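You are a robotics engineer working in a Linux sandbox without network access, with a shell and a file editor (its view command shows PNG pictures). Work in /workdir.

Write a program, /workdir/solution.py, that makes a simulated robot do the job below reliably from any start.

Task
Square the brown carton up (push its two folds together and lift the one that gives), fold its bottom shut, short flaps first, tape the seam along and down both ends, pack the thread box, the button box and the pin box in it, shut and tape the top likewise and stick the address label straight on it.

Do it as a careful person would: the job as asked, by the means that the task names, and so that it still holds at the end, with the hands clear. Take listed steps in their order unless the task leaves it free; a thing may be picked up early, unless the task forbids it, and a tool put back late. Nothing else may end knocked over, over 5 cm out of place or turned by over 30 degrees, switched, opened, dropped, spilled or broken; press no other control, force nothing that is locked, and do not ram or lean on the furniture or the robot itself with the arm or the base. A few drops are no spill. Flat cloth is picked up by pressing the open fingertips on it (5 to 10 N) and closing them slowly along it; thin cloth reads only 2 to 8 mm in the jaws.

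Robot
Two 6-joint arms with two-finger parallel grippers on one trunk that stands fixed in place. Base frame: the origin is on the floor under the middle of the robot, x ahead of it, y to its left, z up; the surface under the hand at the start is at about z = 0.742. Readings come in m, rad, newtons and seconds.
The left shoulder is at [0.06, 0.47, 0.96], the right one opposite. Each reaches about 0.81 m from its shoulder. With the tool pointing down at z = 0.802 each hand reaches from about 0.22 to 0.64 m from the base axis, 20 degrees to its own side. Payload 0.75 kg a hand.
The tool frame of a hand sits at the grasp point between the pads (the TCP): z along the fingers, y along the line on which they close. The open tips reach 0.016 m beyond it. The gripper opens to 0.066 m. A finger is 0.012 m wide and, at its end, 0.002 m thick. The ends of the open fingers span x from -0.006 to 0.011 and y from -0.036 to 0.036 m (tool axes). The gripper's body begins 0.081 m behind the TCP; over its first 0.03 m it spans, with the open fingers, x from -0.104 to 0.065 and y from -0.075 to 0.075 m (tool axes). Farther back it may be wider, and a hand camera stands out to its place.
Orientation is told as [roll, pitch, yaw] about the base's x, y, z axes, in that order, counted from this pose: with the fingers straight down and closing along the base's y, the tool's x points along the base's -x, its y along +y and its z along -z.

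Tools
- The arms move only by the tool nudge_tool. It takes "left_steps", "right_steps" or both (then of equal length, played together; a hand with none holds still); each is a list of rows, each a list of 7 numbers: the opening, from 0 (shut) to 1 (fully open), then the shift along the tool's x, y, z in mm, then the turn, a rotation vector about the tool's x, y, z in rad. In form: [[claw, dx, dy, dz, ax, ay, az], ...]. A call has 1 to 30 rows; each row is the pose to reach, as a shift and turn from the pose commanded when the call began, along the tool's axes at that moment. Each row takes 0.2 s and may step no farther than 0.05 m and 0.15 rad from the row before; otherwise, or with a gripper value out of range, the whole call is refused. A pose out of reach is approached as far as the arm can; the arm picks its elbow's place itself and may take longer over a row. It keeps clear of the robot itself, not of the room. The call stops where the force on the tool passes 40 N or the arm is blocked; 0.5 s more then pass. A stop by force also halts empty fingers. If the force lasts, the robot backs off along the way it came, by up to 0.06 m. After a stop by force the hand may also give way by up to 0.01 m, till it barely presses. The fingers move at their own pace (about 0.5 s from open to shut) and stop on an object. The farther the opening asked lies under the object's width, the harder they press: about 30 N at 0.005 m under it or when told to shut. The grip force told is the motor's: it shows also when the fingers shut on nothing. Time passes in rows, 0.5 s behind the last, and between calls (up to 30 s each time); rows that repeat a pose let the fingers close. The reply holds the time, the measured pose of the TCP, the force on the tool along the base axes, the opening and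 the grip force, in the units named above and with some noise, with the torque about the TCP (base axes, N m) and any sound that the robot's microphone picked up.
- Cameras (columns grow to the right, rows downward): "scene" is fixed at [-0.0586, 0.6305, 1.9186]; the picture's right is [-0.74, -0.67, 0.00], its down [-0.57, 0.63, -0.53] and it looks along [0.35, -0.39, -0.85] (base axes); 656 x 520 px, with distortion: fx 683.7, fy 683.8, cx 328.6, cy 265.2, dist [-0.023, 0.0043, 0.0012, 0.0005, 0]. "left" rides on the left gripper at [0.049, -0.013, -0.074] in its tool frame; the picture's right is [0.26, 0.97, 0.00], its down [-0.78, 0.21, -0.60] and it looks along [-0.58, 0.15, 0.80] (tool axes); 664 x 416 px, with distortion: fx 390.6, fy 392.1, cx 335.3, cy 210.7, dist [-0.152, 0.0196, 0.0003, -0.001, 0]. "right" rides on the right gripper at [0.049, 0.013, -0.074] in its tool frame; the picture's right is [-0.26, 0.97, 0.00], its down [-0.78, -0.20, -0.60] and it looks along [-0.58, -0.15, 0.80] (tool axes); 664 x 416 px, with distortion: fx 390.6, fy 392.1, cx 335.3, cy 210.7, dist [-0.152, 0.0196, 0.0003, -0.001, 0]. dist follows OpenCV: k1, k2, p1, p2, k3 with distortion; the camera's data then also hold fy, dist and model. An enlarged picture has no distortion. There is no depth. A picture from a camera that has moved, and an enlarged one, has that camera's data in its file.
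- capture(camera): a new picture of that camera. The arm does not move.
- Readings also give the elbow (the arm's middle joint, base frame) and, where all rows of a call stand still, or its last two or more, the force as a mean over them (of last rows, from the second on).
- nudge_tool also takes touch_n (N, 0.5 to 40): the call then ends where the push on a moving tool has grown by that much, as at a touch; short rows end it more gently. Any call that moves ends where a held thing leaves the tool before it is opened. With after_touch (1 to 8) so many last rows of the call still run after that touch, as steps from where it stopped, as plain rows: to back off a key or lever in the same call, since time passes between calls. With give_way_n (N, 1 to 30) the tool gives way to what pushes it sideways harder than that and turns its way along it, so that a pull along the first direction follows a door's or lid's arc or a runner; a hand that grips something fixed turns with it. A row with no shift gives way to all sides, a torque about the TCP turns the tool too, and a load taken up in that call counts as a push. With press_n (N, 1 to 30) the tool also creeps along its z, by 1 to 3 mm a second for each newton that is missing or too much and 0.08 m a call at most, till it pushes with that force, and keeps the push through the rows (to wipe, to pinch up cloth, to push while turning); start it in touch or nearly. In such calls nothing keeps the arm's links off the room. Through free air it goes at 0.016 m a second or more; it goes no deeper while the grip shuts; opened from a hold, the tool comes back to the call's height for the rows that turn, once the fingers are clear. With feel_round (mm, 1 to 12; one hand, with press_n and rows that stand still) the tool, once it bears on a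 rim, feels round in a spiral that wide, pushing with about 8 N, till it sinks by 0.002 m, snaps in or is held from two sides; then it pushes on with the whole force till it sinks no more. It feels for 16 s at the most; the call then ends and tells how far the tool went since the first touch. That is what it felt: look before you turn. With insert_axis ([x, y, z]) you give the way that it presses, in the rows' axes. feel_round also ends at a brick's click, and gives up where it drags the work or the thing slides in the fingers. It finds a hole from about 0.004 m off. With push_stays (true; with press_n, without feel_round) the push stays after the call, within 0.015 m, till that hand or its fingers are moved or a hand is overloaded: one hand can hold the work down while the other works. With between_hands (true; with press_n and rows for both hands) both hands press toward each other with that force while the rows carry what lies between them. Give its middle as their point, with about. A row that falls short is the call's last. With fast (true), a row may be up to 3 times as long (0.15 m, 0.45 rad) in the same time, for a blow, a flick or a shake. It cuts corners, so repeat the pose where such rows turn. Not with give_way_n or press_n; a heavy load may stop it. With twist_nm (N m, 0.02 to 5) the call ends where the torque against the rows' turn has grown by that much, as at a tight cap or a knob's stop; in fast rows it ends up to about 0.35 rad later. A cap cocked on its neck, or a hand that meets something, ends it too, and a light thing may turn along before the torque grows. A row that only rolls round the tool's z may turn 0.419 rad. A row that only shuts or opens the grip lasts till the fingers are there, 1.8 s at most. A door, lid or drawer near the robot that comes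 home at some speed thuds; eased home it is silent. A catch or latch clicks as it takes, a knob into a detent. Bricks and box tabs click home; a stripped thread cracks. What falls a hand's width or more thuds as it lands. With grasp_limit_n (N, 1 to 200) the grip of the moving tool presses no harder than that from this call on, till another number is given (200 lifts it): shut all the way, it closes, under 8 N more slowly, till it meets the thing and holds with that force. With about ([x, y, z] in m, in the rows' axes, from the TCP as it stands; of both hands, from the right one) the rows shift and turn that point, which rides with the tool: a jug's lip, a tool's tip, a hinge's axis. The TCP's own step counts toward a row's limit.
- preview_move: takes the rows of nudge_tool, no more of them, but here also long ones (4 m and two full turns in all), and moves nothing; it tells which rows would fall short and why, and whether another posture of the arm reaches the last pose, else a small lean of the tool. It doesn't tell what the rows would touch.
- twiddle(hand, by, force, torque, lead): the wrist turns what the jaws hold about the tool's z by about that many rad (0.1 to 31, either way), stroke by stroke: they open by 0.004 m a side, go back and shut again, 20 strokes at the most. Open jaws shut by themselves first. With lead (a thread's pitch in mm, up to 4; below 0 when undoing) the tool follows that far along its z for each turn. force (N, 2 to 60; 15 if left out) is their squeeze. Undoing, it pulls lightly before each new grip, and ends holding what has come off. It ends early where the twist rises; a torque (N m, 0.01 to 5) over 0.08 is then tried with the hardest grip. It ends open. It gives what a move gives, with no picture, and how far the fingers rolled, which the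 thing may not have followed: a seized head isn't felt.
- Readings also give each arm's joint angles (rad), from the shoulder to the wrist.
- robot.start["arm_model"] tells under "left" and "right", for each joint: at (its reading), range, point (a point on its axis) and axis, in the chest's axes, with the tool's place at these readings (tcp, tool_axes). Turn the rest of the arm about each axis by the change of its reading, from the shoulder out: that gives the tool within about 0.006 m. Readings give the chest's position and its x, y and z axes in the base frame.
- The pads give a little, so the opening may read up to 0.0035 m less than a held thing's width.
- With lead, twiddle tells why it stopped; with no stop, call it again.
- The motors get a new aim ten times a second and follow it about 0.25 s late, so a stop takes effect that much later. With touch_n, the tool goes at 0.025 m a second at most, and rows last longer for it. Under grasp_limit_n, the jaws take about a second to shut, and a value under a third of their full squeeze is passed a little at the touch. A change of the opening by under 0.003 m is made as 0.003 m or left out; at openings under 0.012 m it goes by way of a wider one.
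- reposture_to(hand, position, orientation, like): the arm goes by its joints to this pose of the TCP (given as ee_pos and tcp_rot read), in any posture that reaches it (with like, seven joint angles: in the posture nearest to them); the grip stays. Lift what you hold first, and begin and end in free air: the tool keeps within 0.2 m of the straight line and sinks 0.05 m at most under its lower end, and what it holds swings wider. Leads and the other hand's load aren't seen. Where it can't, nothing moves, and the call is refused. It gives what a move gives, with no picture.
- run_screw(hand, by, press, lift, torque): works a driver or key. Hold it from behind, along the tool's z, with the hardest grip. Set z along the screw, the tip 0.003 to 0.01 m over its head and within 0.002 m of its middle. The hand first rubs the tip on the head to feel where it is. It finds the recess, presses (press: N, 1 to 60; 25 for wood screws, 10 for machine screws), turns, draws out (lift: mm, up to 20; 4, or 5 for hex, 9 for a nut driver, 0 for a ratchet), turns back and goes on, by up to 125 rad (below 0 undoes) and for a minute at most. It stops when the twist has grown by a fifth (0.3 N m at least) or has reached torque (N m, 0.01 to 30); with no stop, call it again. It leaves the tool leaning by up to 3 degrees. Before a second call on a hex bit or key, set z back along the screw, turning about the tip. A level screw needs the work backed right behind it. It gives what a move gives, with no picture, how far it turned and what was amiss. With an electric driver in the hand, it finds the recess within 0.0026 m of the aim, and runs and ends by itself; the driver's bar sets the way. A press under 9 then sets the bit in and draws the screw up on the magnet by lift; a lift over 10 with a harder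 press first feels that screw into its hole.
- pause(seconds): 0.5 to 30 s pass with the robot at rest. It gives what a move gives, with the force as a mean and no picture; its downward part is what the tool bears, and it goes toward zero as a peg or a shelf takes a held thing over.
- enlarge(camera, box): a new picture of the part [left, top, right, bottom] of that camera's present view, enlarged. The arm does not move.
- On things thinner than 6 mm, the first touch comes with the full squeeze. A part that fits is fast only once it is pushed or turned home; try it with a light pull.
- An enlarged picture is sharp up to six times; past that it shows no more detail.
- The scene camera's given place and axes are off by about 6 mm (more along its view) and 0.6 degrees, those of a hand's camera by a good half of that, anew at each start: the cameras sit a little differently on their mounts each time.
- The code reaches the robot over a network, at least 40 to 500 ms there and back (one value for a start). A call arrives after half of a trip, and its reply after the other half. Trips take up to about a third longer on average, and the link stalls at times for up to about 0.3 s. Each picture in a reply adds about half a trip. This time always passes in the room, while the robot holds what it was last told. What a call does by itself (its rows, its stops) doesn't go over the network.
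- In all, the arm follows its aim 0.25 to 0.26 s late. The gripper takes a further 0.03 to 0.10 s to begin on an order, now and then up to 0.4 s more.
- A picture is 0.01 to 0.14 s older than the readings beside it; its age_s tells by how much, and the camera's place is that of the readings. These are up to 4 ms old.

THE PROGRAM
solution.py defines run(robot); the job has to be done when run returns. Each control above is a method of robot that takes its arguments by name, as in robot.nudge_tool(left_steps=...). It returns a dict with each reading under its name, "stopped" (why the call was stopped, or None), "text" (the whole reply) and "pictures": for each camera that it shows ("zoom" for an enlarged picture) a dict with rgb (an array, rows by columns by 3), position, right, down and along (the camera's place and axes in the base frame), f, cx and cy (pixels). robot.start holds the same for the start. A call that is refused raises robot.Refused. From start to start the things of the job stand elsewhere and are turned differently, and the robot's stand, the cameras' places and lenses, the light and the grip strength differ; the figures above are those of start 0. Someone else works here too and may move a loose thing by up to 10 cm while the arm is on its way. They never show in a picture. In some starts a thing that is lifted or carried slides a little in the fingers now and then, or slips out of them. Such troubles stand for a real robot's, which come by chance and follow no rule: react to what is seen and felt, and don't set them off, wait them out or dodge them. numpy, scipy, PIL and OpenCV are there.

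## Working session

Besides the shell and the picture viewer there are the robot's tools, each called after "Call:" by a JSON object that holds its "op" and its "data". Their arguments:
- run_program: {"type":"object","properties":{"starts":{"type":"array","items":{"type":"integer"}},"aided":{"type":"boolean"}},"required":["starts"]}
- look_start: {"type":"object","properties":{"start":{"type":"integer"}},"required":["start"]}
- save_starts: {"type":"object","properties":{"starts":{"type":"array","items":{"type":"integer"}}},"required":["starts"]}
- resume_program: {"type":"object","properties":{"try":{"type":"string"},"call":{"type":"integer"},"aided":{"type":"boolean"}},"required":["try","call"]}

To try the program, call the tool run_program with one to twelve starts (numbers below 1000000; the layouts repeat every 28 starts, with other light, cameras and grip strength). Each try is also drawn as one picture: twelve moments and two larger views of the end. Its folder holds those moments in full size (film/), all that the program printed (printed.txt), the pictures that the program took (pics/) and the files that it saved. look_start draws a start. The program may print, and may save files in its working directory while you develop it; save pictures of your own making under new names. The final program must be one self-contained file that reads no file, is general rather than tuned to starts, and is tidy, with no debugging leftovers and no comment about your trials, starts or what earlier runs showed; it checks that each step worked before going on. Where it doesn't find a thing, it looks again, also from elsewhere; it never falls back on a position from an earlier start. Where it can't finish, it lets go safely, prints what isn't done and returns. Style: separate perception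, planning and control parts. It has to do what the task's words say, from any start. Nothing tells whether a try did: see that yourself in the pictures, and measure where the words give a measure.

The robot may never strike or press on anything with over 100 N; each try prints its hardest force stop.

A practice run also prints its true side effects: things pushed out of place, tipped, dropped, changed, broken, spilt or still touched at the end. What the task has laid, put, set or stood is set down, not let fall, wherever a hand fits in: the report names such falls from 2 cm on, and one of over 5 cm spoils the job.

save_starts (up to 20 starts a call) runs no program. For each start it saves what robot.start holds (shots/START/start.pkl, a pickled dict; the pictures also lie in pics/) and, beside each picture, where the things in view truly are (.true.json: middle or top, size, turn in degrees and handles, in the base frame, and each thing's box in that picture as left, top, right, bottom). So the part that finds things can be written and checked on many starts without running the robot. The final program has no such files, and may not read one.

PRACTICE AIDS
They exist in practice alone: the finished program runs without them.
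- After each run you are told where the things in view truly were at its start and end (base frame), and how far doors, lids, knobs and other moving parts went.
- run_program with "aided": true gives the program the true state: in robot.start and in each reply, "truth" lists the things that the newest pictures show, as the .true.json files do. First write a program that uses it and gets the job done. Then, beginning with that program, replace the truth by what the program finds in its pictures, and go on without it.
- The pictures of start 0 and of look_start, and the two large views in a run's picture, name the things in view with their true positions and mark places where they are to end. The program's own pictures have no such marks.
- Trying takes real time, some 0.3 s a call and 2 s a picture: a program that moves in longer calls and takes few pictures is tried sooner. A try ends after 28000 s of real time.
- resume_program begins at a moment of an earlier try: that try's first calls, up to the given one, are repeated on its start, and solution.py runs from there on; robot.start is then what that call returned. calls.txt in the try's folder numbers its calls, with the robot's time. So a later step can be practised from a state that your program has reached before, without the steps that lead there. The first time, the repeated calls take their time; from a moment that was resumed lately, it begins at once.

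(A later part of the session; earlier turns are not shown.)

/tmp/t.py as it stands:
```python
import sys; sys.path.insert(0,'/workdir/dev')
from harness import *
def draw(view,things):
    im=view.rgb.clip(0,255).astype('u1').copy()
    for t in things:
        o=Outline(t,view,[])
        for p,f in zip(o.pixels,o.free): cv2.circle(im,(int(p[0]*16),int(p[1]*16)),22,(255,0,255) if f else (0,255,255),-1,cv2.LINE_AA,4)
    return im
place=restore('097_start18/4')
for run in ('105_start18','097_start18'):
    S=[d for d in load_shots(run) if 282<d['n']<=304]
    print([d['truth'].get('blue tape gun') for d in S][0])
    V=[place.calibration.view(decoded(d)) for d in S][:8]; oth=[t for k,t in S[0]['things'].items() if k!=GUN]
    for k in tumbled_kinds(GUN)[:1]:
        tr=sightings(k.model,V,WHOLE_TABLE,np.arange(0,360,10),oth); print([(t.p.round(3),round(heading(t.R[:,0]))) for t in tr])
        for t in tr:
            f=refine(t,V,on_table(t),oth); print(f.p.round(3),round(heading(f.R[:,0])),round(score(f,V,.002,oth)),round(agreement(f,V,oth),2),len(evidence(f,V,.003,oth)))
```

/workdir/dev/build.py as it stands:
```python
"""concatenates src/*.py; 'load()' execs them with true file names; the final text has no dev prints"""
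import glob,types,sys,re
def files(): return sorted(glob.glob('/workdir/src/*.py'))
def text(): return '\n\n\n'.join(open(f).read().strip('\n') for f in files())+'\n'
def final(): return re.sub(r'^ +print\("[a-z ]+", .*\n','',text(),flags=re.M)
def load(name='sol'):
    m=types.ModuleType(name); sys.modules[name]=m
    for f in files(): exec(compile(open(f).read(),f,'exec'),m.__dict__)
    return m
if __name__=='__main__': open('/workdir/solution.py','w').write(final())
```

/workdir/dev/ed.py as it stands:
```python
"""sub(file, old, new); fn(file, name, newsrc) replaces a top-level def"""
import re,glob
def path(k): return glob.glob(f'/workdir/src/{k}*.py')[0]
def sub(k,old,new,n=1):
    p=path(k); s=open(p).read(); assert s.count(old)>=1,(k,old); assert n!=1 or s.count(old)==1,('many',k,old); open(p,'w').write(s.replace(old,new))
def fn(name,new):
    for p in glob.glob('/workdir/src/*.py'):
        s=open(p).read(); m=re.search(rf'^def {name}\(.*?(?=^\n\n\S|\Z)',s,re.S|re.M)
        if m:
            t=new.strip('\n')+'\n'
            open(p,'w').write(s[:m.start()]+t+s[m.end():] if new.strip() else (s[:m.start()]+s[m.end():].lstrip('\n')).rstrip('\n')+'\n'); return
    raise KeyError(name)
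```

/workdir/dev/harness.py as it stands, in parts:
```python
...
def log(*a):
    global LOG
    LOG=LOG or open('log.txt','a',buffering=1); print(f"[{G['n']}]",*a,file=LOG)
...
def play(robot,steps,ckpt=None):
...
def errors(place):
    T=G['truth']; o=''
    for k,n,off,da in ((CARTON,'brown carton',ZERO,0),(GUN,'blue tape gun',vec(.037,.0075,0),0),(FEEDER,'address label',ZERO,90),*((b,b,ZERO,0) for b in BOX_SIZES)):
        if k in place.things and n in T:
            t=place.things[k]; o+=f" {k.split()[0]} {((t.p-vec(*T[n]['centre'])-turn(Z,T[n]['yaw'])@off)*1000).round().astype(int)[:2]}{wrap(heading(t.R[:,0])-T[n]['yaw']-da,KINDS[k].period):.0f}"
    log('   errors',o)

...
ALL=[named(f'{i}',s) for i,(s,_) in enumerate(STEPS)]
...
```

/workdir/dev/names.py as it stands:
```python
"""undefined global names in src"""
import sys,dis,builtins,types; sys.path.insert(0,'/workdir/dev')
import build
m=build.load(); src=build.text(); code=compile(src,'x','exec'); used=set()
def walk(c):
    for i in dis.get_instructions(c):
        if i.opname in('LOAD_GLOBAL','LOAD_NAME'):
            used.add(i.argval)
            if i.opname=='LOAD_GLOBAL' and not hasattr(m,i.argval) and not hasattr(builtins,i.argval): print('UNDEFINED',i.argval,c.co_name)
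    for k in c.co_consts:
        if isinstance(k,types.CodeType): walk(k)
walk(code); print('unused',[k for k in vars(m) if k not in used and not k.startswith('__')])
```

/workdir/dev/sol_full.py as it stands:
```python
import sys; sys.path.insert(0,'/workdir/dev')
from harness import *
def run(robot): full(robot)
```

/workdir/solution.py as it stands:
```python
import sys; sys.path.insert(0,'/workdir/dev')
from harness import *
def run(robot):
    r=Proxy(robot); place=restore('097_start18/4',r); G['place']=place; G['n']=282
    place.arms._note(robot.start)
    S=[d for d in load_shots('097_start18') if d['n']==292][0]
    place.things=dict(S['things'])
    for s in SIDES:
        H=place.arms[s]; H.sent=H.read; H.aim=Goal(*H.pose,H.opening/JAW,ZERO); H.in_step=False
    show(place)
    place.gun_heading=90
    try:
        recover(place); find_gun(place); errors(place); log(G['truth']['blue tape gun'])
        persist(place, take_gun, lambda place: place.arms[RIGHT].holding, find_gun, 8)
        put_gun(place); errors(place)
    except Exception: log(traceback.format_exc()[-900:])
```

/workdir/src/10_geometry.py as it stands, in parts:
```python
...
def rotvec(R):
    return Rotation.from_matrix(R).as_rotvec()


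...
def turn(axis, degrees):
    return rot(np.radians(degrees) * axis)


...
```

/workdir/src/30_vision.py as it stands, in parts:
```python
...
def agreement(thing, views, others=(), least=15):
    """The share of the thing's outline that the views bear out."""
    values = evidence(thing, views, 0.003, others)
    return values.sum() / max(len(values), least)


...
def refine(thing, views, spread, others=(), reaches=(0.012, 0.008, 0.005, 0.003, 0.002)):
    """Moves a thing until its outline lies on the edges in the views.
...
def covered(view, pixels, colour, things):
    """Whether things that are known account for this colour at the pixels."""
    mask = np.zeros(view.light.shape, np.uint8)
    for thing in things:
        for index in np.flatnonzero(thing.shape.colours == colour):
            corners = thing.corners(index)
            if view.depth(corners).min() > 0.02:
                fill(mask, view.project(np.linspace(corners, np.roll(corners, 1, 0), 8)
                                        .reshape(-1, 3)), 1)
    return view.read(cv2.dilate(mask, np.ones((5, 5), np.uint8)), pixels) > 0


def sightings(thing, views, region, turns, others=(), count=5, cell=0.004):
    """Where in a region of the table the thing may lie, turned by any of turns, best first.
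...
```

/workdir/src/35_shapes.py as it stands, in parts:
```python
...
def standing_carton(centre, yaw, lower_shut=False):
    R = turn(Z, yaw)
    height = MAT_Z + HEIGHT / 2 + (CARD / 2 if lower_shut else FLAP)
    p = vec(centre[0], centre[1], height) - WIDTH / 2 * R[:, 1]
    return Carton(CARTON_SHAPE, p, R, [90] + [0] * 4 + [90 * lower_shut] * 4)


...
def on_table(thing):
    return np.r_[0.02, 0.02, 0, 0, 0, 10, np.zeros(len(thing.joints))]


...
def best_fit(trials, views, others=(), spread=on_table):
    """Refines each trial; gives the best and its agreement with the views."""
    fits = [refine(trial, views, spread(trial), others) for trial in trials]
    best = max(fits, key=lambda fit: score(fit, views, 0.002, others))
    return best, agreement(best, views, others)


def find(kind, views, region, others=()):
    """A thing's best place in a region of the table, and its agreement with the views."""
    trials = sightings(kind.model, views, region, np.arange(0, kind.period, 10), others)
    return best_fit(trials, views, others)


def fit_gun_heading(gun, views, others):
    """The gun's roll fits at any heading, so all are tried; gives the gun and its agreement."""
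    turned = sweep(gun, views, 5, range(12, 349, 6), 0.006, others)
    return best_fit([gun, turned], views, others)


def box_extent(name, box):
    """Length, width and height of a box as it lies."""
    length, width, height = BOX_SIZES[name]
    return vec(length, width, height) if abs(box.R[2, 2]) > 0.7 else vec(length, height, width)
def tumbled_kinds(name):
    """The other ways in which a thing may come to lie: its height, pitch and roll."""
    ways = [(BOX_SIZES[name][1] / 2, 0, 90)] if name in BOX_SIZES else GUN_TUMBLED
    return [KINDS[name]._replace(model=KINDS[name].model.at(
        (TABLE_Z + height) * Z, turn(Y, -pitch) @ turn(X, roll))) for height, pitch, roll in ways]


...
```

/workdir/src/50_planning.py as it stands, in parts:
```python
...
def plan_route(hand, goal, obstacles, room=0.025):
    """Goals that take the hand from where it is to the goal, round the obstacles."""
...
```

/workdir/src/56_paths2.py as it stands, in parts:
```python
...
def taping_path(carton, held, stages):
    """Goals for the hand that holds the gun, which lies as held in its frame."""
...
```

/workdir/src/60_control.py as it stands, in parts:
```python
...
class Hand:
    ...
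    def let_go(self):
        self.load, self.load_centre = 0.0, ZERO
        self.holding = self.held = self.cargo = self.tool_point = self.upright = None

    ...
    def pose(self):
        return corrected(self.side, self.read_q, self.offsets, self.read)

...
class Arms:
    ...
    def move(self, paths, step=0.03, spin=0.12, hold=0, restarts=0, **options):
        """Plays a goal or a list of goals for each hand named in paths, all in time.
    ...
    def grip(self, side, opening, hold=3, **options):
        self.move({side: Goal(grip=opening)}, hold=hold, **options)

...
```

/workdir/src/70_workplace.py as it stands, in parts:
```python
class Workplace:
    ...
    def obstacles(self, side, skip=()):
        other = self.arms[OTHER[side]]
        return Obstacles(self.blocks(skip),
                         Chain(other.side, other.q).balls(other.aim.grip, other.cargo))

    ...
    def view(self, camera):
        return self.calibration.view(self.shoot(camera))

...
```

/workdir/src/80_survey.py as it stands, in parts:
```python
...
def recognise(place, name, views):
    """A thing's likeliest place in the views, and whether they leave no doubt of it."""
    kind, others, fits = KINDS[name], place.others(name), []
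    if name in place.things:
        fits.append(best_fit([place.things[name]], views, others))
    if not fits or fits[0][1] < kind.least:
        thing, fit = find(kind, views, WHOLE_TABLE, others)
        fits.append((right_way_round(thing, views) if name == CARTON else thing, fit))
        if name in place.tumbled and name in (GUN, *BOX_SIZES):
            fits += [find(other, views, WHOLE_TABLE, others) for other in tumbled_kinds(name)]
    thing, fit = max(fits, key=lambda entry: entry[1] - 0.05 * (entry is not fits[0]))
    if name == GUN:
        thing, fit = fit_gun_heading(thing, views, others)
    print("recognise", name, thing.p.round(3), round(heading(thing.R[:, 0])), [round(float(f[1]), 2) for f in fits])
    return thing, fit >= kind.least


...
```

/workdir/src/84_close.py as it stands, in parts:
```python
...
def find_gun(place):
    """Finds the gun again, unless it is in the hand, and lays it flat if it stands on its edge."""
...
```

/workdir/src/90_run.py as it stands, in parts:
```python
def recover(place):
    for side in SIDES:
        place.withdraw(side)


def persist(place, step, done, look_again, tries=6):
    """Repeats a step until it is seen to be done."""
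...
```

```bash
cd /workdir && cat > /tmp/e.py <<'EOF'
import sys; sys.path.insert(0,'/workdir/dev')
from ed import *
sub('30','''    mask = np.zeros(view.light.shape, np.uint8)
    for thing in things:
        for index in np.flatnonzero(thing.shape.colours == colour):''','''    mask = np.zeros(view.light.shape, np.uint8)
    bearers = (colour, "card") if colour == "tape" else (colour,)
    for thing in things:
        for index in np.flatnonzero(np.isin(thing.shape.colours, bearers)):''')
EOF
python3 /tmp/e.py; cd /tmp; sed -i "s/for run in ('105_start18','097_start18')/for run in ('105_start18',)/; s/tumbled_kinds(GUN)\[:1\]/[KINDS[GUN]]+tumbled_kinds(GUN)/; s/; print(\[(t.p.round(3),round(heading(t.R\[:,0\]))) for t in tr\])/; print()/" t.py; python3 t.py
```

```text
{'name': 'blue tape gun', 'centre': [0.541, -0.362, 0.789], 'size': [0.307, 0.125, 0.058], 'yaw': 103.0, 'tilt': 90, 'foot_top_z': [0.676, 0.903], 'handles': [[0.562, -0.453, 0.772]]}

[ 0.703 -0.059  0.769] 30 -160 0.03 593
[ 0.704 -0.06   0.769] -56 -137 0.04 516
[ 0.571 -0.418  0.769] -69 -190 0.04 704
[ 0.537 -0.447  0.769] -159 -193 0.06 756
[ 0.575 -0.438  0.769] -132 -182 0.06 723

[ 0.508 -0.244  0.795] 127 -140 0.04 536
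[ 0.487 -0.218  0.795] -59 -51 0.13 269
[ 0.524 -0.305  0.795] 109 -100 0.17 681
[ 0.5   -0.287  0.795] -119 -127 0.02 440
[ 0.503 -0.246  0.795] 107 -168 0.07 690

[ 0.571 -0.356  0.798] 121 -90 0.13 475
[ 0.519 -0.273  0.798] -62 -104 0.12 505
[ 0.571 -0.325  0.798] 77 -113 0.04 415
[ 0.534 -0.329  0.798] 104 -25 0.26 363
[ 0.53  -0.277  0.798] -54 -95 0.12 466

[ 0.562 -0.328  0.766] 103 -65 0.17 392
[ 0.575 -0.311  0.766] -44 -65 0.12 347
[ 0.556 -0.325  0.766] -108 -99 0.09 443
[ 0.545 -0.331  0.766] -51 -98 0.06 365
[ 0.572 -0.299  0.766] 154 -110 0.06 440
```

```bash
cd /tmp; sed -i "s/f=refine(t,V,on_table(t),oth)/f=refine(refine(t,V,on_table(t),oth,(.04,.03,.02)),V,on_table(t),oth)/; s/\[KINDS\[GUN\]\]+tumbled_kinds(GUN)/tumbled_kinds(GUN)[:2]/" t.py; time python3 t.py
```

```text
{'name': 'blue tape gun', 'centre': [0.541, -0.362, 0.789], 'size': [0.307, 0.125, 0.058], 'yaw': 103.0, 'tilt': 90, 'foot_top_z': [0.676, 0.903], 'handles': [[0.562, -0.453, 0.772]]}

[ 0.527 -0.28   0.795] 119 -142 0.09 634
[ 0.505 -0.245  0.795] -64 -47 0.11 233
[ 0.533 -0.328  0.795] 104 9 0.38 692
[ 0.532 -0.324  0.795] -133 -113 0.07 461
[ 0.52  -0.283  0.795] 114 -134 0.11 662

[ 0.581 -0.372  0.798] 122 -85 0.14 463
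[ 0.525 -0.283  0.798] -62 -101 0.13 521
[ 0.533 -0.323  0.798] 106 -18 0.29 345
[ 0.533 -0.323  0.798] 106 -19 0.29 345
[ 0.527 -0.306  0.798] -71 -129 0.11 590
real	0m2.586s
user	0m2.645s
sys	0m0.158s
```

```bash
cd /tmp; cat >> t.py <<'EOF'
k=tumbled_kinds(GUN)[0].model; t=k.at(vec(.533,-.328,k.p[2]),turn(Z,104)@k.R); t=refine(t,V,on_table(t),oth)
print([round(float(agreement(t,[v],oth)),2) for v in V])
u=refine(t,V,(.01,.01,.005,5,5,5),oth); print(u.p,np.degrees(rotvec(t.R.T@u.R)),agreement(u,V,oth))
cv2.imwrite('/workdir/view/a.png',np.hstack([draw(V[1],[t])[:416,100:500],draw(V[7],[t])[:,130:530]])[...,::-1])
EOF
python3 t.py | tail -2
```

```text
[0.35, 0.32, 0.01, 0.0, 0.0, 0.0, 0.62, 0.33]
[ 0.5338 -0.3283  0.7926] [0.314  0.0034 0.3823] 0.41160285
```

View /workdir/view/a.png

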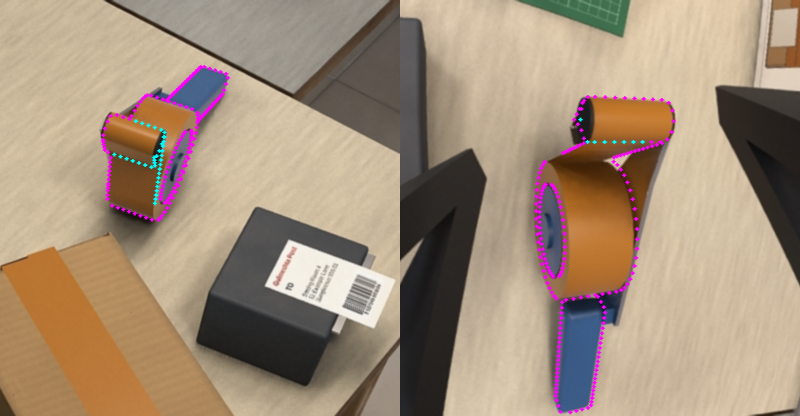

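```bash
cd /workdir && cat > /tmp/e.py <<'EOF'
import sys; sys.path.insert(0,'/workdir/dev')
from ed import *
fn('find','''
def find(kind, views, region, others=()):
    """A thing's best place in a region of the table, and its agreement with the views."""
    trials = sightings(kind.model, views, region, np.arange(0, kind.period, 10), others)
    thing, fit = best_fit(trials, views, others)
    if fit >= kind.least:
        return thing, fit
    trials = [refine(trial, views, on_table(trial), others, (0.04, 0.03, 0.02)) for trial in trials]
    return best_fit([thing] + trials, views, others)


def least_agreement(name, thing):
    """The agreement that leaves no doubt of a thing; less for a gun that shows its shaded side."""
    return KINDS[name].least * (0.7 if name == GUN and thing.R[2, 2] < 0.5 else 1)
''')
sub('80','if not fits or fits[0][1] < kind.least:','if not fits or fits[0][1] < least_agreement(name, fits[0][0]):')
sub('80','return thing, fit >= kind.least','return thing, fit >= least_agreement(name, thing)')
EOF
python3 /tmp/e.py; python3 dev/names.py
```

```text
unused ['run']
```

Call:
{"op": "resume_program", "data": {"try": "097_start18", "call": 282, "aided": true}}

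```text
start 18: the program ran to its end; ended at 625 s after 47 calls; force stops 0; side effects: none; picture: runs/106_start18/film.png
truly, at the start (base frame, m): brown carton middle [0.424, 0.084, 0.744], turned -54.0 degrees; thread box middle [0.512, 0.437, 0.757], turned 28.0 degrees; brown carton inside top [0.39, 0.059, 0.815], turned -54.0 degrees; button box middle [0.375, 0.289, 0.756], turned -117.0 degrees; pin box middle [0.375, 0.43, 0.753], turned 41.0 degrees; address label middle [0.31, -0.282, 0.815], turned -78.0 degrees; brown carton left top flap middle [0.471, 0.155, 0.75], turned to 0.0 degrees (shut 90.0, open 0.0); brown carton front top flap middle [0.492, 0.133, 0.744], turned to 0.0 degrees (shut 90.0, open 0.0); brown carton left bottom flap middle [0.342, 0.061, 0.75], turned to 0.0 degrees (shut 90.0, open 0.0); brown carton left wall middle [0.407, 0.108, 0.75], turned to 2.0 degrees (shut 90.0, open 0.0); brown carton front bottom flap middle [0.356, 0.034, 0.744], turned to 0.0 degrees (shut 90.0, open 0.0); brown carton back bottom flap middle [0.438, -0.079, 0.753], turned to 0.0 degrees (shut 90.0, open 0.0); brown carton back wall middle [0.506, -0.03, 0.753], turned to 178.0 degrees (shut 90.0, open 0.0); label feeder middle [0.343, -0.275, 0.777], turned -78.0 degrees; brown carton back top flap middle [0.574, 0.019, 0.753], turned to 0.0 degrees (shut 90.0, open 0.0)
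truly, at the end (base frame, m): brown carton middle [0.36, -0.083, 0.861], turned -26.0 degrees; thread box middle [0.545, 0.46, 0.757], turned -1.0 degrees; brown carton inside top [0.391, -0.018, 0.903], turned -26.0 degrees; button box middle [0.346, 0.307, 0.756], turned -176.0 degrees; pin box middle [0.375, 0.43, 0.753], turned 41.0 degrees; address label middle [0.31, -0.282, 0.815], turned -78.0 degrees; blue tape gun middle [0.577, -0.375, 0.769], turned 91.0 degrees; label feeder middle [0.343, -0.275, 0.777], turned -78.0 degrees; cuff block middle [0.635, -0.72, 0.753], turned -8.0 degrees; brown carton right wall middle [0.482, -0.062, 0.861], turned to 91.0 degrees (shut 90.0, open 0.0); facing block middle [0.61, -0.804, 0.753], turned -60.0 degrees; sleeve block middle [0.709, -0.79, 0.753], turned -76.0 degrees; brown carton back wall middle [0.421, 0.048, 0.861], turned to 89.0 degrees (shut 90.0, open 0.0); brown carton right bottom flap middle [0.449, -0.047, 0.905], turned to 90.0 degrees (shut 90.0, open 0.0); brown carton back bottom flap middle [0.405, 0.015, 0.909], turned to 90.3 degrees (shut 90.0, open 0.0); brown carton back top flap middle [0.42, 0.047, 0.777], turned to 1.5 degrees (shut 90.0, open 0.0)
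truly, parts that move: brown carton left top flap turns from 90 (shut) to 0 (open) degrees: 0 at the start, 0 to 0 on the way, 0 at the end; brown carton front top flap turns from 90 (shut) to 0 (open) degrees: 0 at the start, 0 to 0.5 on the way, 0.5 at the end; brown carton left bottom flap turns from 90 (shut) to 0 (open) degrees: 0 at the start, 0 to 90 on the way, 90 at the end; brown carton left wall turns from 90 (shut) to 0 (open) degrees: 2 at the start, 2 to 91 on the way, 91 at the end; brown carton front bottom flap turns from 90 (shut) to 0 (open) degrees: 0 at the start, 0 to 90.2 on the way, 90.2 at the end; brown carton back bottom flap turns from 90 (shut) to 0 (open) degrees: 0 at the start, 0 to 90.3 on the way, 90.3 at the end; brown carton back wall turns from 90 (shut) to 0 (open) degrees: 178 at the start, 89 to 178 on the way, 89 at the end; brown carton back top flap turns from 90 (shut) to 0 (open) degrees: 0 at the start, 0 to 1.5 on the way, 1.5 at the end
```

```bash
cd /workdir && cut -c1-170 runs/106_start18/log.txt | tail -14; cp dev/sol_full.py solution.py; cp -r src bak/src_i
```

```text
[282]  |l [ 300  472 1000] e[0 0 0] r[0 0 0] F[ 5 -1  2] g0 |r [ 552 -405  911] e[0 0 0] r[0 0 0] F[-1  0 -1] g22
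[304] recognise tape gun [ 0.571 -0.342  0.769] 91 [0.61, 0.23, 0.17, 0.29]
[306] recognise tape gun [ 0.57  -0.342  0.769] 90 [0.65]
[306]    errors  carton [ 3 -3]-0 tape [ 1 -4]-1 label [ 3 -1]-0 thread [ 5 -4]-0 button [ 5 -2]-0 pin [ 7 -3]0
[306] {'name': 'blue tape gun', 'centre': [0.578, -0.375, 0.769], 'size': [0.307, 0.125, 0.058], 'yaw': 91.0, 'tilt': 0, 'foot_top_z': [0.74, 0.798], 'handles': [[0.597, 
[309] recognise tape gun [ 0.572 -0.342  0.769] 90 [0.71]
[321] gun 0.67 [  1.  -2. -17.] [-1.  5. -1.]
[321]   held right 4.7 est-true [ -6.  -1. -11.] [ 2.  2. -1.] true-nominal roller [ 8. -0. -7.] grasp [ 8. -1.  1.] [-3.  3.  0.]
[329] recognise tape gun [ 0.571 -0.342  0.769] 90 [0.71]
[329]    errors  carton [ 3 -3]-0 tape [ 2 -4]-1 label [ 3 -1]-0 thread [ 5 -4]-0 button [ 5 -2]-0 pin [ 7 -3]0
```

```bash
cd /workdir && cat > dev/sol_drop.py <<'EOF'
import sys; sys.path.insert(0,'/workdir/dev')
from harness import *
def drops(place):
    hand=place.arms[RIGHT]; rng=np.random.default_rng(int(place.things[GUN].p[0]*1e5))
    for i in range(6):
        try:
            persist(place, take_gun, lambda place: hand.holding, find_gun, 4)
            place.arms.grip(RIGHT,0.0,grasp_limit_n=200)
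            goal=taping_path(standing_carton((.41,-.02),-27),hand.held,TAPE_AWAY)[-1]
            route=plan_route(hand,goal,place.obstacles(RIGHT)); share=rng.uniform(.15,.6); k=int(len(route)*share)+1
            place.arms.move({RIGHT:route[:k]},step=.04,spin=.14)
            log('DROP',round(share,2),hand.pose[0].round(2),round(float((hand.pose[1]@hand.upright)[2]),2))
            hand.let_go(); place.arms.grip(RIGHT,.6,hold=8); recover(place); place.view('scene')
            t=G['truth']['blue tape gun']; log('   landed',t['centre'],t['yaw'],t['tilt'])
            find_gun(place); t=G['truth']['blue tape gun']; log('   after',t['centre'],t['yaw'],t['tilt']); errors(place)
            if t['tilt']>120: return
        except Exception: log(traceback.format_exc()[-400:]); return
def run(robot): play(robot,ALL[:2]+[drops])
EOF
cp dev/sol_drop.py solution.py
```

```text
(no output)
```

Call:
{"op": "run_program", "data": {"starts": [74,60,58,72], "aided": true}}

```text
start 74: the program ran to its end; ended at 244 s after 116 calls; force stops 0; side effects: none; picture: runs/107_start74/film.png
truly, at the start (base frame, m): brown carton middle [0.424, 0.084, 0.744], turned -54.0 degrees; thread box middle [0.512, 0.437, 0.757], turned 28.0 degrees; brown carton inside top [0.39, 0.059, 0.815], turned -54.0 degrees; button box middle [0.375, 0.289, 0.756], turned -117.0 degrees; pin box middle [0.375, 0.43, 0.753], turned 41.0 degrees; address label middle [0.31, -0.282, 0.815], turned -78.0 degrees; brown carton left bottom flap middle [0.342, 0.061, 0.75], turned to 0.0 degrees (shut 90.0, open 0.0); brown carton front bottom flap middle [0.356, 0.034, 0.744], turned to 0.0 degrees (shut 90.0, open 0.0); brown carton left wall middle [0.407, 0.108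, 0.75], turned to 2.0 degrees (shut 90.0, open 0.0); brown carton left top flap middle [0.471, 0.155, 0.75], turned to 0.0 degrees (shut 90.0, open 0.0); brown carton back bottom flap middle [0.438, -0.079, 0.753], turned to 0.0 degrees (shut 90.0, open 0.0); brown carton front top flap middle [0.492, 0.133, 0.744], turned to 0.0 degrees (shut 90.0, open 0.0); brown carton back wall middle [0.506, -0.03, 0.753], turned to 178.0 degrees (shut 90.0, open 0.0); label feeder middle [0.343, -0.275, 0.777], turned -78.0 degrees; brown carton back top flap middle [0.574, 0.019, 0.753], turned to 0.0 degrees (shut 90.0, open 0.0)
truly, at the end (base frame, m): thread box middle [0.512, 0.437, 0.757], turned 28.0 degrees; brown carton inside top [0.391, 0.065, 0.819], turned -54.0 degrees; button box middle [0.375, 0.289, 0.756], turned -117.0 degrees; pin box middle [0.375, 0.43, 0.753], turned 41.0 degrees; address label middle [0.31, -0.282, 0.815], turned -78.0 degrees; blue tape gun middle [0.556, -0.159, 0.769], turned -166.0 degrees; label feeder middle [0.343, -0.275, 0.777], turned -78.0 degrees; brown carton back bottom flap middle [0.437, -0.071, 0.751], turned to 0.4 degrees (shut 90.0, open 0.0); brown carton back wall middle [0.506, -0.023, 0.751], turned to 178.0 degrees (shut 90.0, open 0.0); brown carton right top flap middle [0.588, 0.0, 0.744], turned to 0.2 degrees (shut 90.0, open 0.0); brown carton left top flap middle [0.472, 0.162, 0.754], turned to 0.3 degrees (shut 90.0, open 0.0); brown carton back top flap middle [0.574, 0.026, 0.751], turned to 0.1 degrees (shut 90.0, open 0.0); brown carton front top flap middle [0.492, 0.14, 0.747], turned to 0.1 degrees (shut 90.0, open 0.0); brown carton left wall middle [0.407, 0.116, 0.755], turned to 2.0 degrees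 (shut 90.0, open 0.0); brown carton front bottom flap middle [0.356, 0.043, 0.748], turned to 0.9 degrees (shut 90.0, open 0.0); brown carton left bottom flap middle [0.342, 0.069, 0.755], turned to -0.4 degrees (shut 90.0, open 0.0)
truly, parts that move: brown carton left bottom flap turns from 90 (shut) to 0 (open) degrees: 0 at the start, -0.4 to 0 on the way, -0.4 at the end; brown carton front bottom flap turns from 90 (shut) to 0 (open) degrees: 0 at the start, 0 to 0.9 on the way, 0.9 at the end; brown carton left wall turns from 90 (shut) to 0 (open) degrees: 2 at the start, 2 to 2 on the way, 2 at the end; brown carton left top flap turns from 90 (shut) to 0 (open) degrees: 0 at the start, 0 to 0.3 on the way, 0.3 at the end; brown carton back bottom flap turns from 90 (shut) to 0 (open) degrees: 0 at the start, 0 to 0.4 on the way, 0.4 at the end; brown carton front top flap turns from 90 (shut) to 0 (open) degrees: 0 at the start, 0 to 0.1 on the way, 0.1 at the end; brown carton back wall turns from 90 (shut) to 0 (open) degrees: 178 at the start, 178 to 178 on the way, 178 at the end; brown carton back top flap turns from 90 (shut) to 0 (open) degrees: 0 at the start, 0 to 0.1 on the way, 0.1 at the end

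start 60: the program ran to its end; ended at 291 s after 140 calls; force stops 0; side effects: none; picture: runs/107_start60/film.png
truly, at the start (base frame, m): brown carton middle [0.466, 0.037, 0.744], turned -82.0 degrees; thread box middle [0.488, 0.397, 0.757], turned 72.0 degrees; brown carton inside top [0.424, 0.031, 0.815], turned -82.0 degrees; button box middle [0.475, 0.237, 0.756], turned 97.0 degrees; pin box middle [0.607, 0.308, 0.753], turned 127.0 degrees; address label middle [0.385, -0.329, 0.815], turned -86.0 degrees; brown carton back bottom flap middle [0.401, -0.113, 0.753], turned to 0.0 degrees (shut 90.0, open 0.0); brown carton front bottom flap middle [0.383, 0.025, 0.744], turned to 0.0 degrees (shut 90.0, open 0.0); brown carton left bottom flap middle [0.383, 0.056, 0.75], turned to 0.0 degrees (shut 90.0, open 0.0); brown carton right bottom flap middle [0.409, -0.143, 0.746], turned to -0.0 degrees (shut 90.0, open 0.0); brown carton back wall middle [0.484, -0.102, 0.753], turned to 178.0 degrees (shut 90.0, open 0.0); brown carton left wall middle [0.462, 0.066, 0.75], turned to 2.0 degrees (shut 90.0, open 0.0); brown carton right wall middle [0.488, -0.132, 0.746], turned to 2.0 degrees (shut 90.0, open 0.0); brown carton back top flap middle [0.568, -0.091, 0.753], turned to 0.0 degrees (shut 90.0, open 0.0); brown carton front top flap middle [0.549, 0.048, 0.744], turned to 0.0 degrees (shut 90.0, open 0.0); brown carton left top flap middle [0.541, 0.077, 0.75], turned to 0.0 degrees (shut 90.0, open 0.0)
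truly, at the end (base frame, m): brown carton middle [0.464, 0.038, 0.747], turned -81.0 degrees; thread box middle [0.488, 0.397, 0.757], turned 72.0 degrees; brown carton inside top [0.423, 0.029, 0.819], turned -81.0 degrees; button box middle [0.475, 0.237, 0.756], turned 97.0 degrees; pin box middle [0.607, 0.308, 0.753], turned 127.0 degrees; address label middle [0.385, -0.329, 0.815], turned -86.0 degrees; blue tape gun middle [0.549, -0.283, 0.771], turned 70.0 degrees; label feeder middle [0.418, -0.326, 0.777], turned -86.0 degrees; brown carton right wall middle [0.491, -0.13, 0.744], turned to 2.0 degrees (shut 90.0, open 0.0); brown carton right bottom flap middle [0.412, -0.143, 0.744], turned to 0.1 degrees (shut 90.0, open 0.0); brown carton back wall middle [0.486, -0.1, 0.751], turned to 178.0 degrees (shut 90.0, open 0.0); brown carton back top flap middle [0.569, -0.087, 0.751], turned to 0.5 degrees (shut 90.0, open 0.0); brown carton back bottom flap middle [0.404, -0.114, 0.751], turned to 0.2 degrees (shut 90.0, open 0.0); brown carton left top flap middle [0.538, 0.081, 0.754], turned to 0.2 degrees (shut 90.0, open 0.0); brown carton left wall middle [0.459, 0.068, 0.755], turned to 2.0 degrees (shut 90.0, open 0.0); brown carton front top flap middle [0.546, 0.052, 0.747], turned to 0.2 degrees (shut 90.0, open 0.0)
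truly, parts that move: brown carton back bottom flap turns from 90 (shut) to 0 (open) degrees: 0 at the start, 0 to 0.2 on the way, 0.2 at the end; brown carton front bottom flap turns from 90 (shut) to 0 (open) degrees: 0 at the start, 0 to 0 on the way, -0 at the end; brown carton left bottom flap turns from 90 (shut) to 0 (open) degrees: 0 at the start, 0 to 0.3 on the way, 0.3 at the end; brown carton right bottom flap turns from 90 (shut) to 0 (open) degrees: -0 at the start, -0 to 0.1 on the way, 0.1 at the end; brown carton back wall turns from 90 (shut) to 0 (open) degrees: 178 at the start, 178 to 178 on the way, 178 at the end; brown carton left wall turns from 90 (shut) to 0 (open) degrees: 2 at the start, 2 to 2 on the way, 2 at the end; brown carton right wall turns from 90 (shut) to 0 (open) degrees: 2 at the start, 2 to 2 on the way, 2 at the end; brown carton back top flap turns from 90 (shut) to 0 (open) degrees: 0 at the start, 0 to 0.5 on the way, 0.5 at the end

start 58: the program ran to its end; ended at 310 s after 136 calls; force stops 0; side effects: none; picture: runs/107_start58/film.png
truly, at the start (base frame, m): brown carton middle [0.421, 0.041, 0.744], turned -80.0 degrees; thread box middle [0.337, 0.316, 0.757], turned -84.0 degrees; brown carton inside top [0.38, 0.034, 0.815], turned -80.0 degrees; button box middle [0.55, 0.295, 0.756], turned 119.0 degrees; pin box middle [0.445, 0.33, 0.753], turned -145.0 degrees; address label middle [0.318, -0.278, 0.815], turned -110.0 degrees; brown carton back bottom flap middle [0.363, -0.111, 0.753], turned to 0.0 degrees (shut 90.0, open 0.0); brown carton front bottom flap middle [0.339, 0.026, 0.744], turned to 0.0 degrees (shut 90.0, open 0.0); brown carton left bottom flap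 middle [0.337, 0.057, 0.75], turned to 0.0 degrees (shut 90.0, open 0.0); brown carton back wall middle [0.445, -0.097, 0.753], turned to 178.0 degrees (shut 90.0, open 0.0); brown carton left wall middle [0.416, 0.07, 0.75], turned to 2.0 degrees (shut 90.0, open 0.0); brown carton back top flap middle [0.528, -0.083, 0.753], turned to 0.0 degrees (shut 90.0, open 0.0); brown carton front top flap middle [0.504, 0.055, 0.744], turned to 0.0 degrees (shut 90.0, open 0.0); brown carton left top flap middle [0.495, 0.084, 0.75], turned to 0.0 degrees (shut 90.0, open 0.0); label feeder middle [0.349, -0.289, 0.777], turned -110.0 degrees
truly, at the end (base frame, m): brown carton middle [0.421, 0.041, 0.744], turned -80.0 degrees; thread box middle [0.337, 0.316, 0.757], turned -84.0 degrees; brown carton inside top [0.38, 0.034, 0.815], turned -80.0 degrees; button box middle [0.55, 0.295, 0.756], turned 119.0 degrees; pin box middle [0.445, 0.33, 0.753], turned -145.0 degrees; address label middle [0.318, -0.278, 0.815], turned -110.0 degrees; label feeder middle [0.349, -0.289, 0.777], turned -110.0 degrees; brown carton right bottom flap middle [0.372, -0.14, 0.746], turned to 0.0 degrees (shut 90.0, open 0.0); brown carton right wall middle [0.45, -0.127, 0.746], turned to 2.0 degrees (shut 90.0, open 0.0); brown carton back bottom flap middle [0.363, -0.111, 0.752], turned to 0.1 degrees (shut 90.0, open 0.0); brown carton back wall middle [0.445, -0.097, 0.753], turned to 178.0 degrees (shut 90.0, open 0.0); brown carton right top flap middle [0.529, -0.113, 0.746], turned to -0.1 degrees (shut 90.0, open 0.0)
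truly, parts that move: brown carton back bottom flap turns from 90 (shut) to 0 (open) degrees: 0 at the start, 0 to 0.1 on the way, 0.1 at the end; brown carton front bottom flap turns from 90 (shut) to 0 (open) degrees: 0 at the start, 0 to 0.2 on the way, 0.2 at the end; brown carton left bottom flap turns from 90 (shut) to 0 (open) degrees: 0 at the start, 0 to 0.1 on the way, 0.1 at the end; brown carton back wall turns from 90 (shut) to 0 (open) degrees: 178 at the start, 178 to 178 on the way, 178 at the end; brown carton left wall turns from 90 (shut) to 0 (open) degrees: 2 at the start, 2 to 2 on the way, 2 at the end; brown carton back top flap turns from 90 (shut) to 0 (open) degrees: 0 at the start, 0 to 0.5 on the way, 0.5 at the end; brown carton front top flap turns from 90 (shut) to 0 (open) degrees: 0 at the start, 0 to 0.2 on the way, -0 at the end; brown carton left top flap turns from 90 (shut) to 0 (open) degrees: 0 at the start, 0 to 0.4 on the way, 0.4 at the end

start 72: the program ran to its end; ended at 294 s after 154 calls; force stops 0; side effects: none; picture: runs/107_start72/film.png
truly, at the start (base frame, m): brown carton middle [0.432, 0.172, 0.744], turned -93.0 degrees; thread box middle [0.305, 0.376, 0.757], turned 69.0 degrees; brown carton inside top [0.39, 0.174, 0.815], turned -93.0 degrees; button box middle [0.297, 0.492, 0.756], turned -89.0 degrees; pin box middle [0.434, 0.391, 0.753], turned -114.0 degrees; address label middle [0.347, -0.192, 0.815], turned -96.0 degrees; brown carton back bottom flap middle [0.342, 0.036, 0.753], turned to 0.0 degrees (shut 90.0, open 0.0); brown carton back wall middle [0.425, 0.033, 0.753], turned to 178.0 degrees (shut 90.0, open 0.0); brown carton front bottom flap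 middle [0.348, 0.176, 0.744], turned to 0.0 degrees (shut 90.0, open 0.0); brown carton left bottom flap middle [0.353, 0.206, 0.75], turned to 0.0 degrees (shut 90.0, open 0.0); label feeder middle [0.379, -0.195, 0.777], turned -96.0 degrees; brown carton back top flap middle [0.509, 0.029, 0.753], turned to 0.0 degrees (shut 90.0, open 0.0); brown carton left wall middle [0.433, 0.202, 0.75], turned to 2.0 degrees (shut 90.0, open 0.0); brown carton front top flap middle [0.515, 0.168, 0.744], turned to 0.0 degrees (shut 90.0, open 0.0); brown carton left top flap middle [0.513, 0.199, 0.75], turned to 0.0 degrees (shut 90.0, open 0.0)
truly, at the end (base frame, m): brown carton middle [0.423, 0.189, 0.744], turned -87.0 degrees; thread box middle [0.305, 0.376, 0.757], turned 69.0 degrees; brown carton inside top [0.381, 0.187, 0.816], turned -87.0 degrees; button box middle [0.297, 0.492, 0.756], turned -89.0 degrees; pin box middle [0.434, 0.391, 0.753], turned -114.0 degrees; address label middle [0.347, -0.192, 0.815], turned -96.0 degrees; blue tape gun middle [0.704, -0.207, 0.769], turned 135.0 degrees; label feeder middle [0.379, -0.195, 0.777], turned -96.0 degrees; brown carton back top flap middle [0.514, 0.053, 0.752], turned to 0.1 degrees (shut 90.0, open 0.0); brown carton left wall middle [0.422, 0.219, 0.75], turned to 2.0 degrees (shut 90.0, open 0.0); cuff block middle [0.635, -0.67, 0.753], turned -8.0 degrees; brown carton left top flap middle [0.502, 0.223, 0.75], turned to 0.1 degrees (shut 90.0, open 0.0); carton leaflet middle [0.694, 0.244, 0.873], turned -86.0 degrees; brown carton left bottom flap middle [0.342, 0.215, 0.75], turned to 0.1 degrees (shut 90.0, open 0.0)
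truly, parts that move: brown carton back bottom flap turns from 90 (shut) to 0 (open) degrees: 0 at the start, 0 to 0 on the way, 0 at the end; brown carton back wall turns from 90 (shut) to 0 (open) degrees: 178 at the start, 178 to 178 on the way, 178 at the end; brown carton front bottom flap turns from 90 (shut) to 0 (open) degrees: 0 at the start, 0 to 0 on the way, -0 at the end; brown carton left bottom flap turns from 90 (shut) to 0 (open) degrees: 0 at the start, 0 to 0.1 on the way, 0.1 at the end; brown carton back top flap turns from 90 (shut) to 0 (open) degrees: 0 at the start, 0 to 0.1 on the way, 0.1 at the end; brown carton left wall turns from 90 (shut) to 0 (open) degrees: 2 at the start, 2 to 2 on the way, 2 at the end; brown carton front top flap turns from 90 (shut) to 0 (open) degrees: 0 at the start, 0 to 0 on the way, 0 at the end; brown carton left top flap turns from 90 (shut) to 0 (open) degrees: 0 at the start, 0 to 0.1 on the way, 0.1 at the end
```

```bash
cd /workdir; ls runs | tail -8; grep "DROP\|landed\|after\|Trying\|Trouble\|Error" runs/107_*/log.txt | cut -c1-260
```

```text
103_start75
104_start66
105_start18
106_start18
107_start58
107_start60
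107_start72
107_start74
runs/107_start58/log.txt:[80] DROP 0.52 [ 0.5  -0.14  1.01] 0.4
runs/107_start58/log.txt:[88]    landed [0.533, -0.081, 0.8] 172.0 92
runs/107_start58/log.txt:[124]    after [0.6, 0.064, 0.769] 85.0 0
runs/107_start58/log.txt:[124] Trying again, as the right hand cannot reach [0.61  0.01  0.837].
runs/107_start58/log.txt:[132] Trying again, as the right hand cannot reach [0.609 0.011 0.837].
runs/107_start58/log.txt:[134] Trying again, as the right hand cannot reach [0.611 0.012 0.837].
runs/107_start58/log.txt:[136] Trying again, as the right hand cannot reach [0.611 0.012 0.837].
runs/107_start58/log.txt:    raise Trouble(reason)
runs/107_start58/log.txt:sol.Trouble: the right hand cannot reach [0.611 0.012 0.837]
runs/107_start60/log.txt:[94] DROP 0.19 [ 0.56 -0.31  0.94] 0.79
runs/107_start60/log.txt:[102]    landed [0.629, -0.289, 0.771] 114.0 3
runs/107_start60/log.txt:[118]    after [0.629, -0.289, 0.771] 114.0 3
runs/107_start60/log.txt:[130] Trying again, as the gun does not lie on its plate.
runs/107_start60/log.txt:[138] Trying again, as the gun does not lie on its plate.
runs/107_start60/log.txt:[140] Trying again, as the gun does not lie on its plate.
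runs/107_start60/log.txt:    raise Trouble(reason)
runs/107_start60/log.txt:sol.Trouble: the gun does not lie on its plate
runs/107_start72/log.txt:[86] DROP 0.31 [ 0.52 -0.19  0.98] 0.6
runs/107_start72/log.txt:[94]    landed [0.704, -0.207, 0.769] 135.0 0
runs/107_start72/log.txt:[110]    after [0.704, -0.207, 0.769] 135.0 0
runs/107_start72/log.txt:[117] Trying again, as the right hand cannot reach [ 0.774 -0.26   0.771].
runs/107_start72/log.txt:[132] Trying again, as the right hand cannot reach [ 0.774 -0.26   0.771].
runs/107_start72/log.txt:[144] Trying again, as the right hand cannot reach [ 0.774 -0.26   0.771].
runs/107_start72/log.txt:[154] Trying again, as the right hand cannot reach [ 0.774 -0.26   0.771].
runs/107_start72/log.txt:    raise Trouble(reason)
runs/107_start72/log.txt:sol.Trouble: the right hand cannot reach [ 0.774 -0.26   0.771]
runs/107_start74/log.txt:[84] DROP 0.37 [ 0.52 -0.2   0.98] 0.57
runs/107_start74/log.txt:[92]    landed [0.556, -0.159, 0.769] -166.0 172
runs/107_start74/log.txt:[115]    after [0.556, -0.159, 0.769] -166.0 172
```

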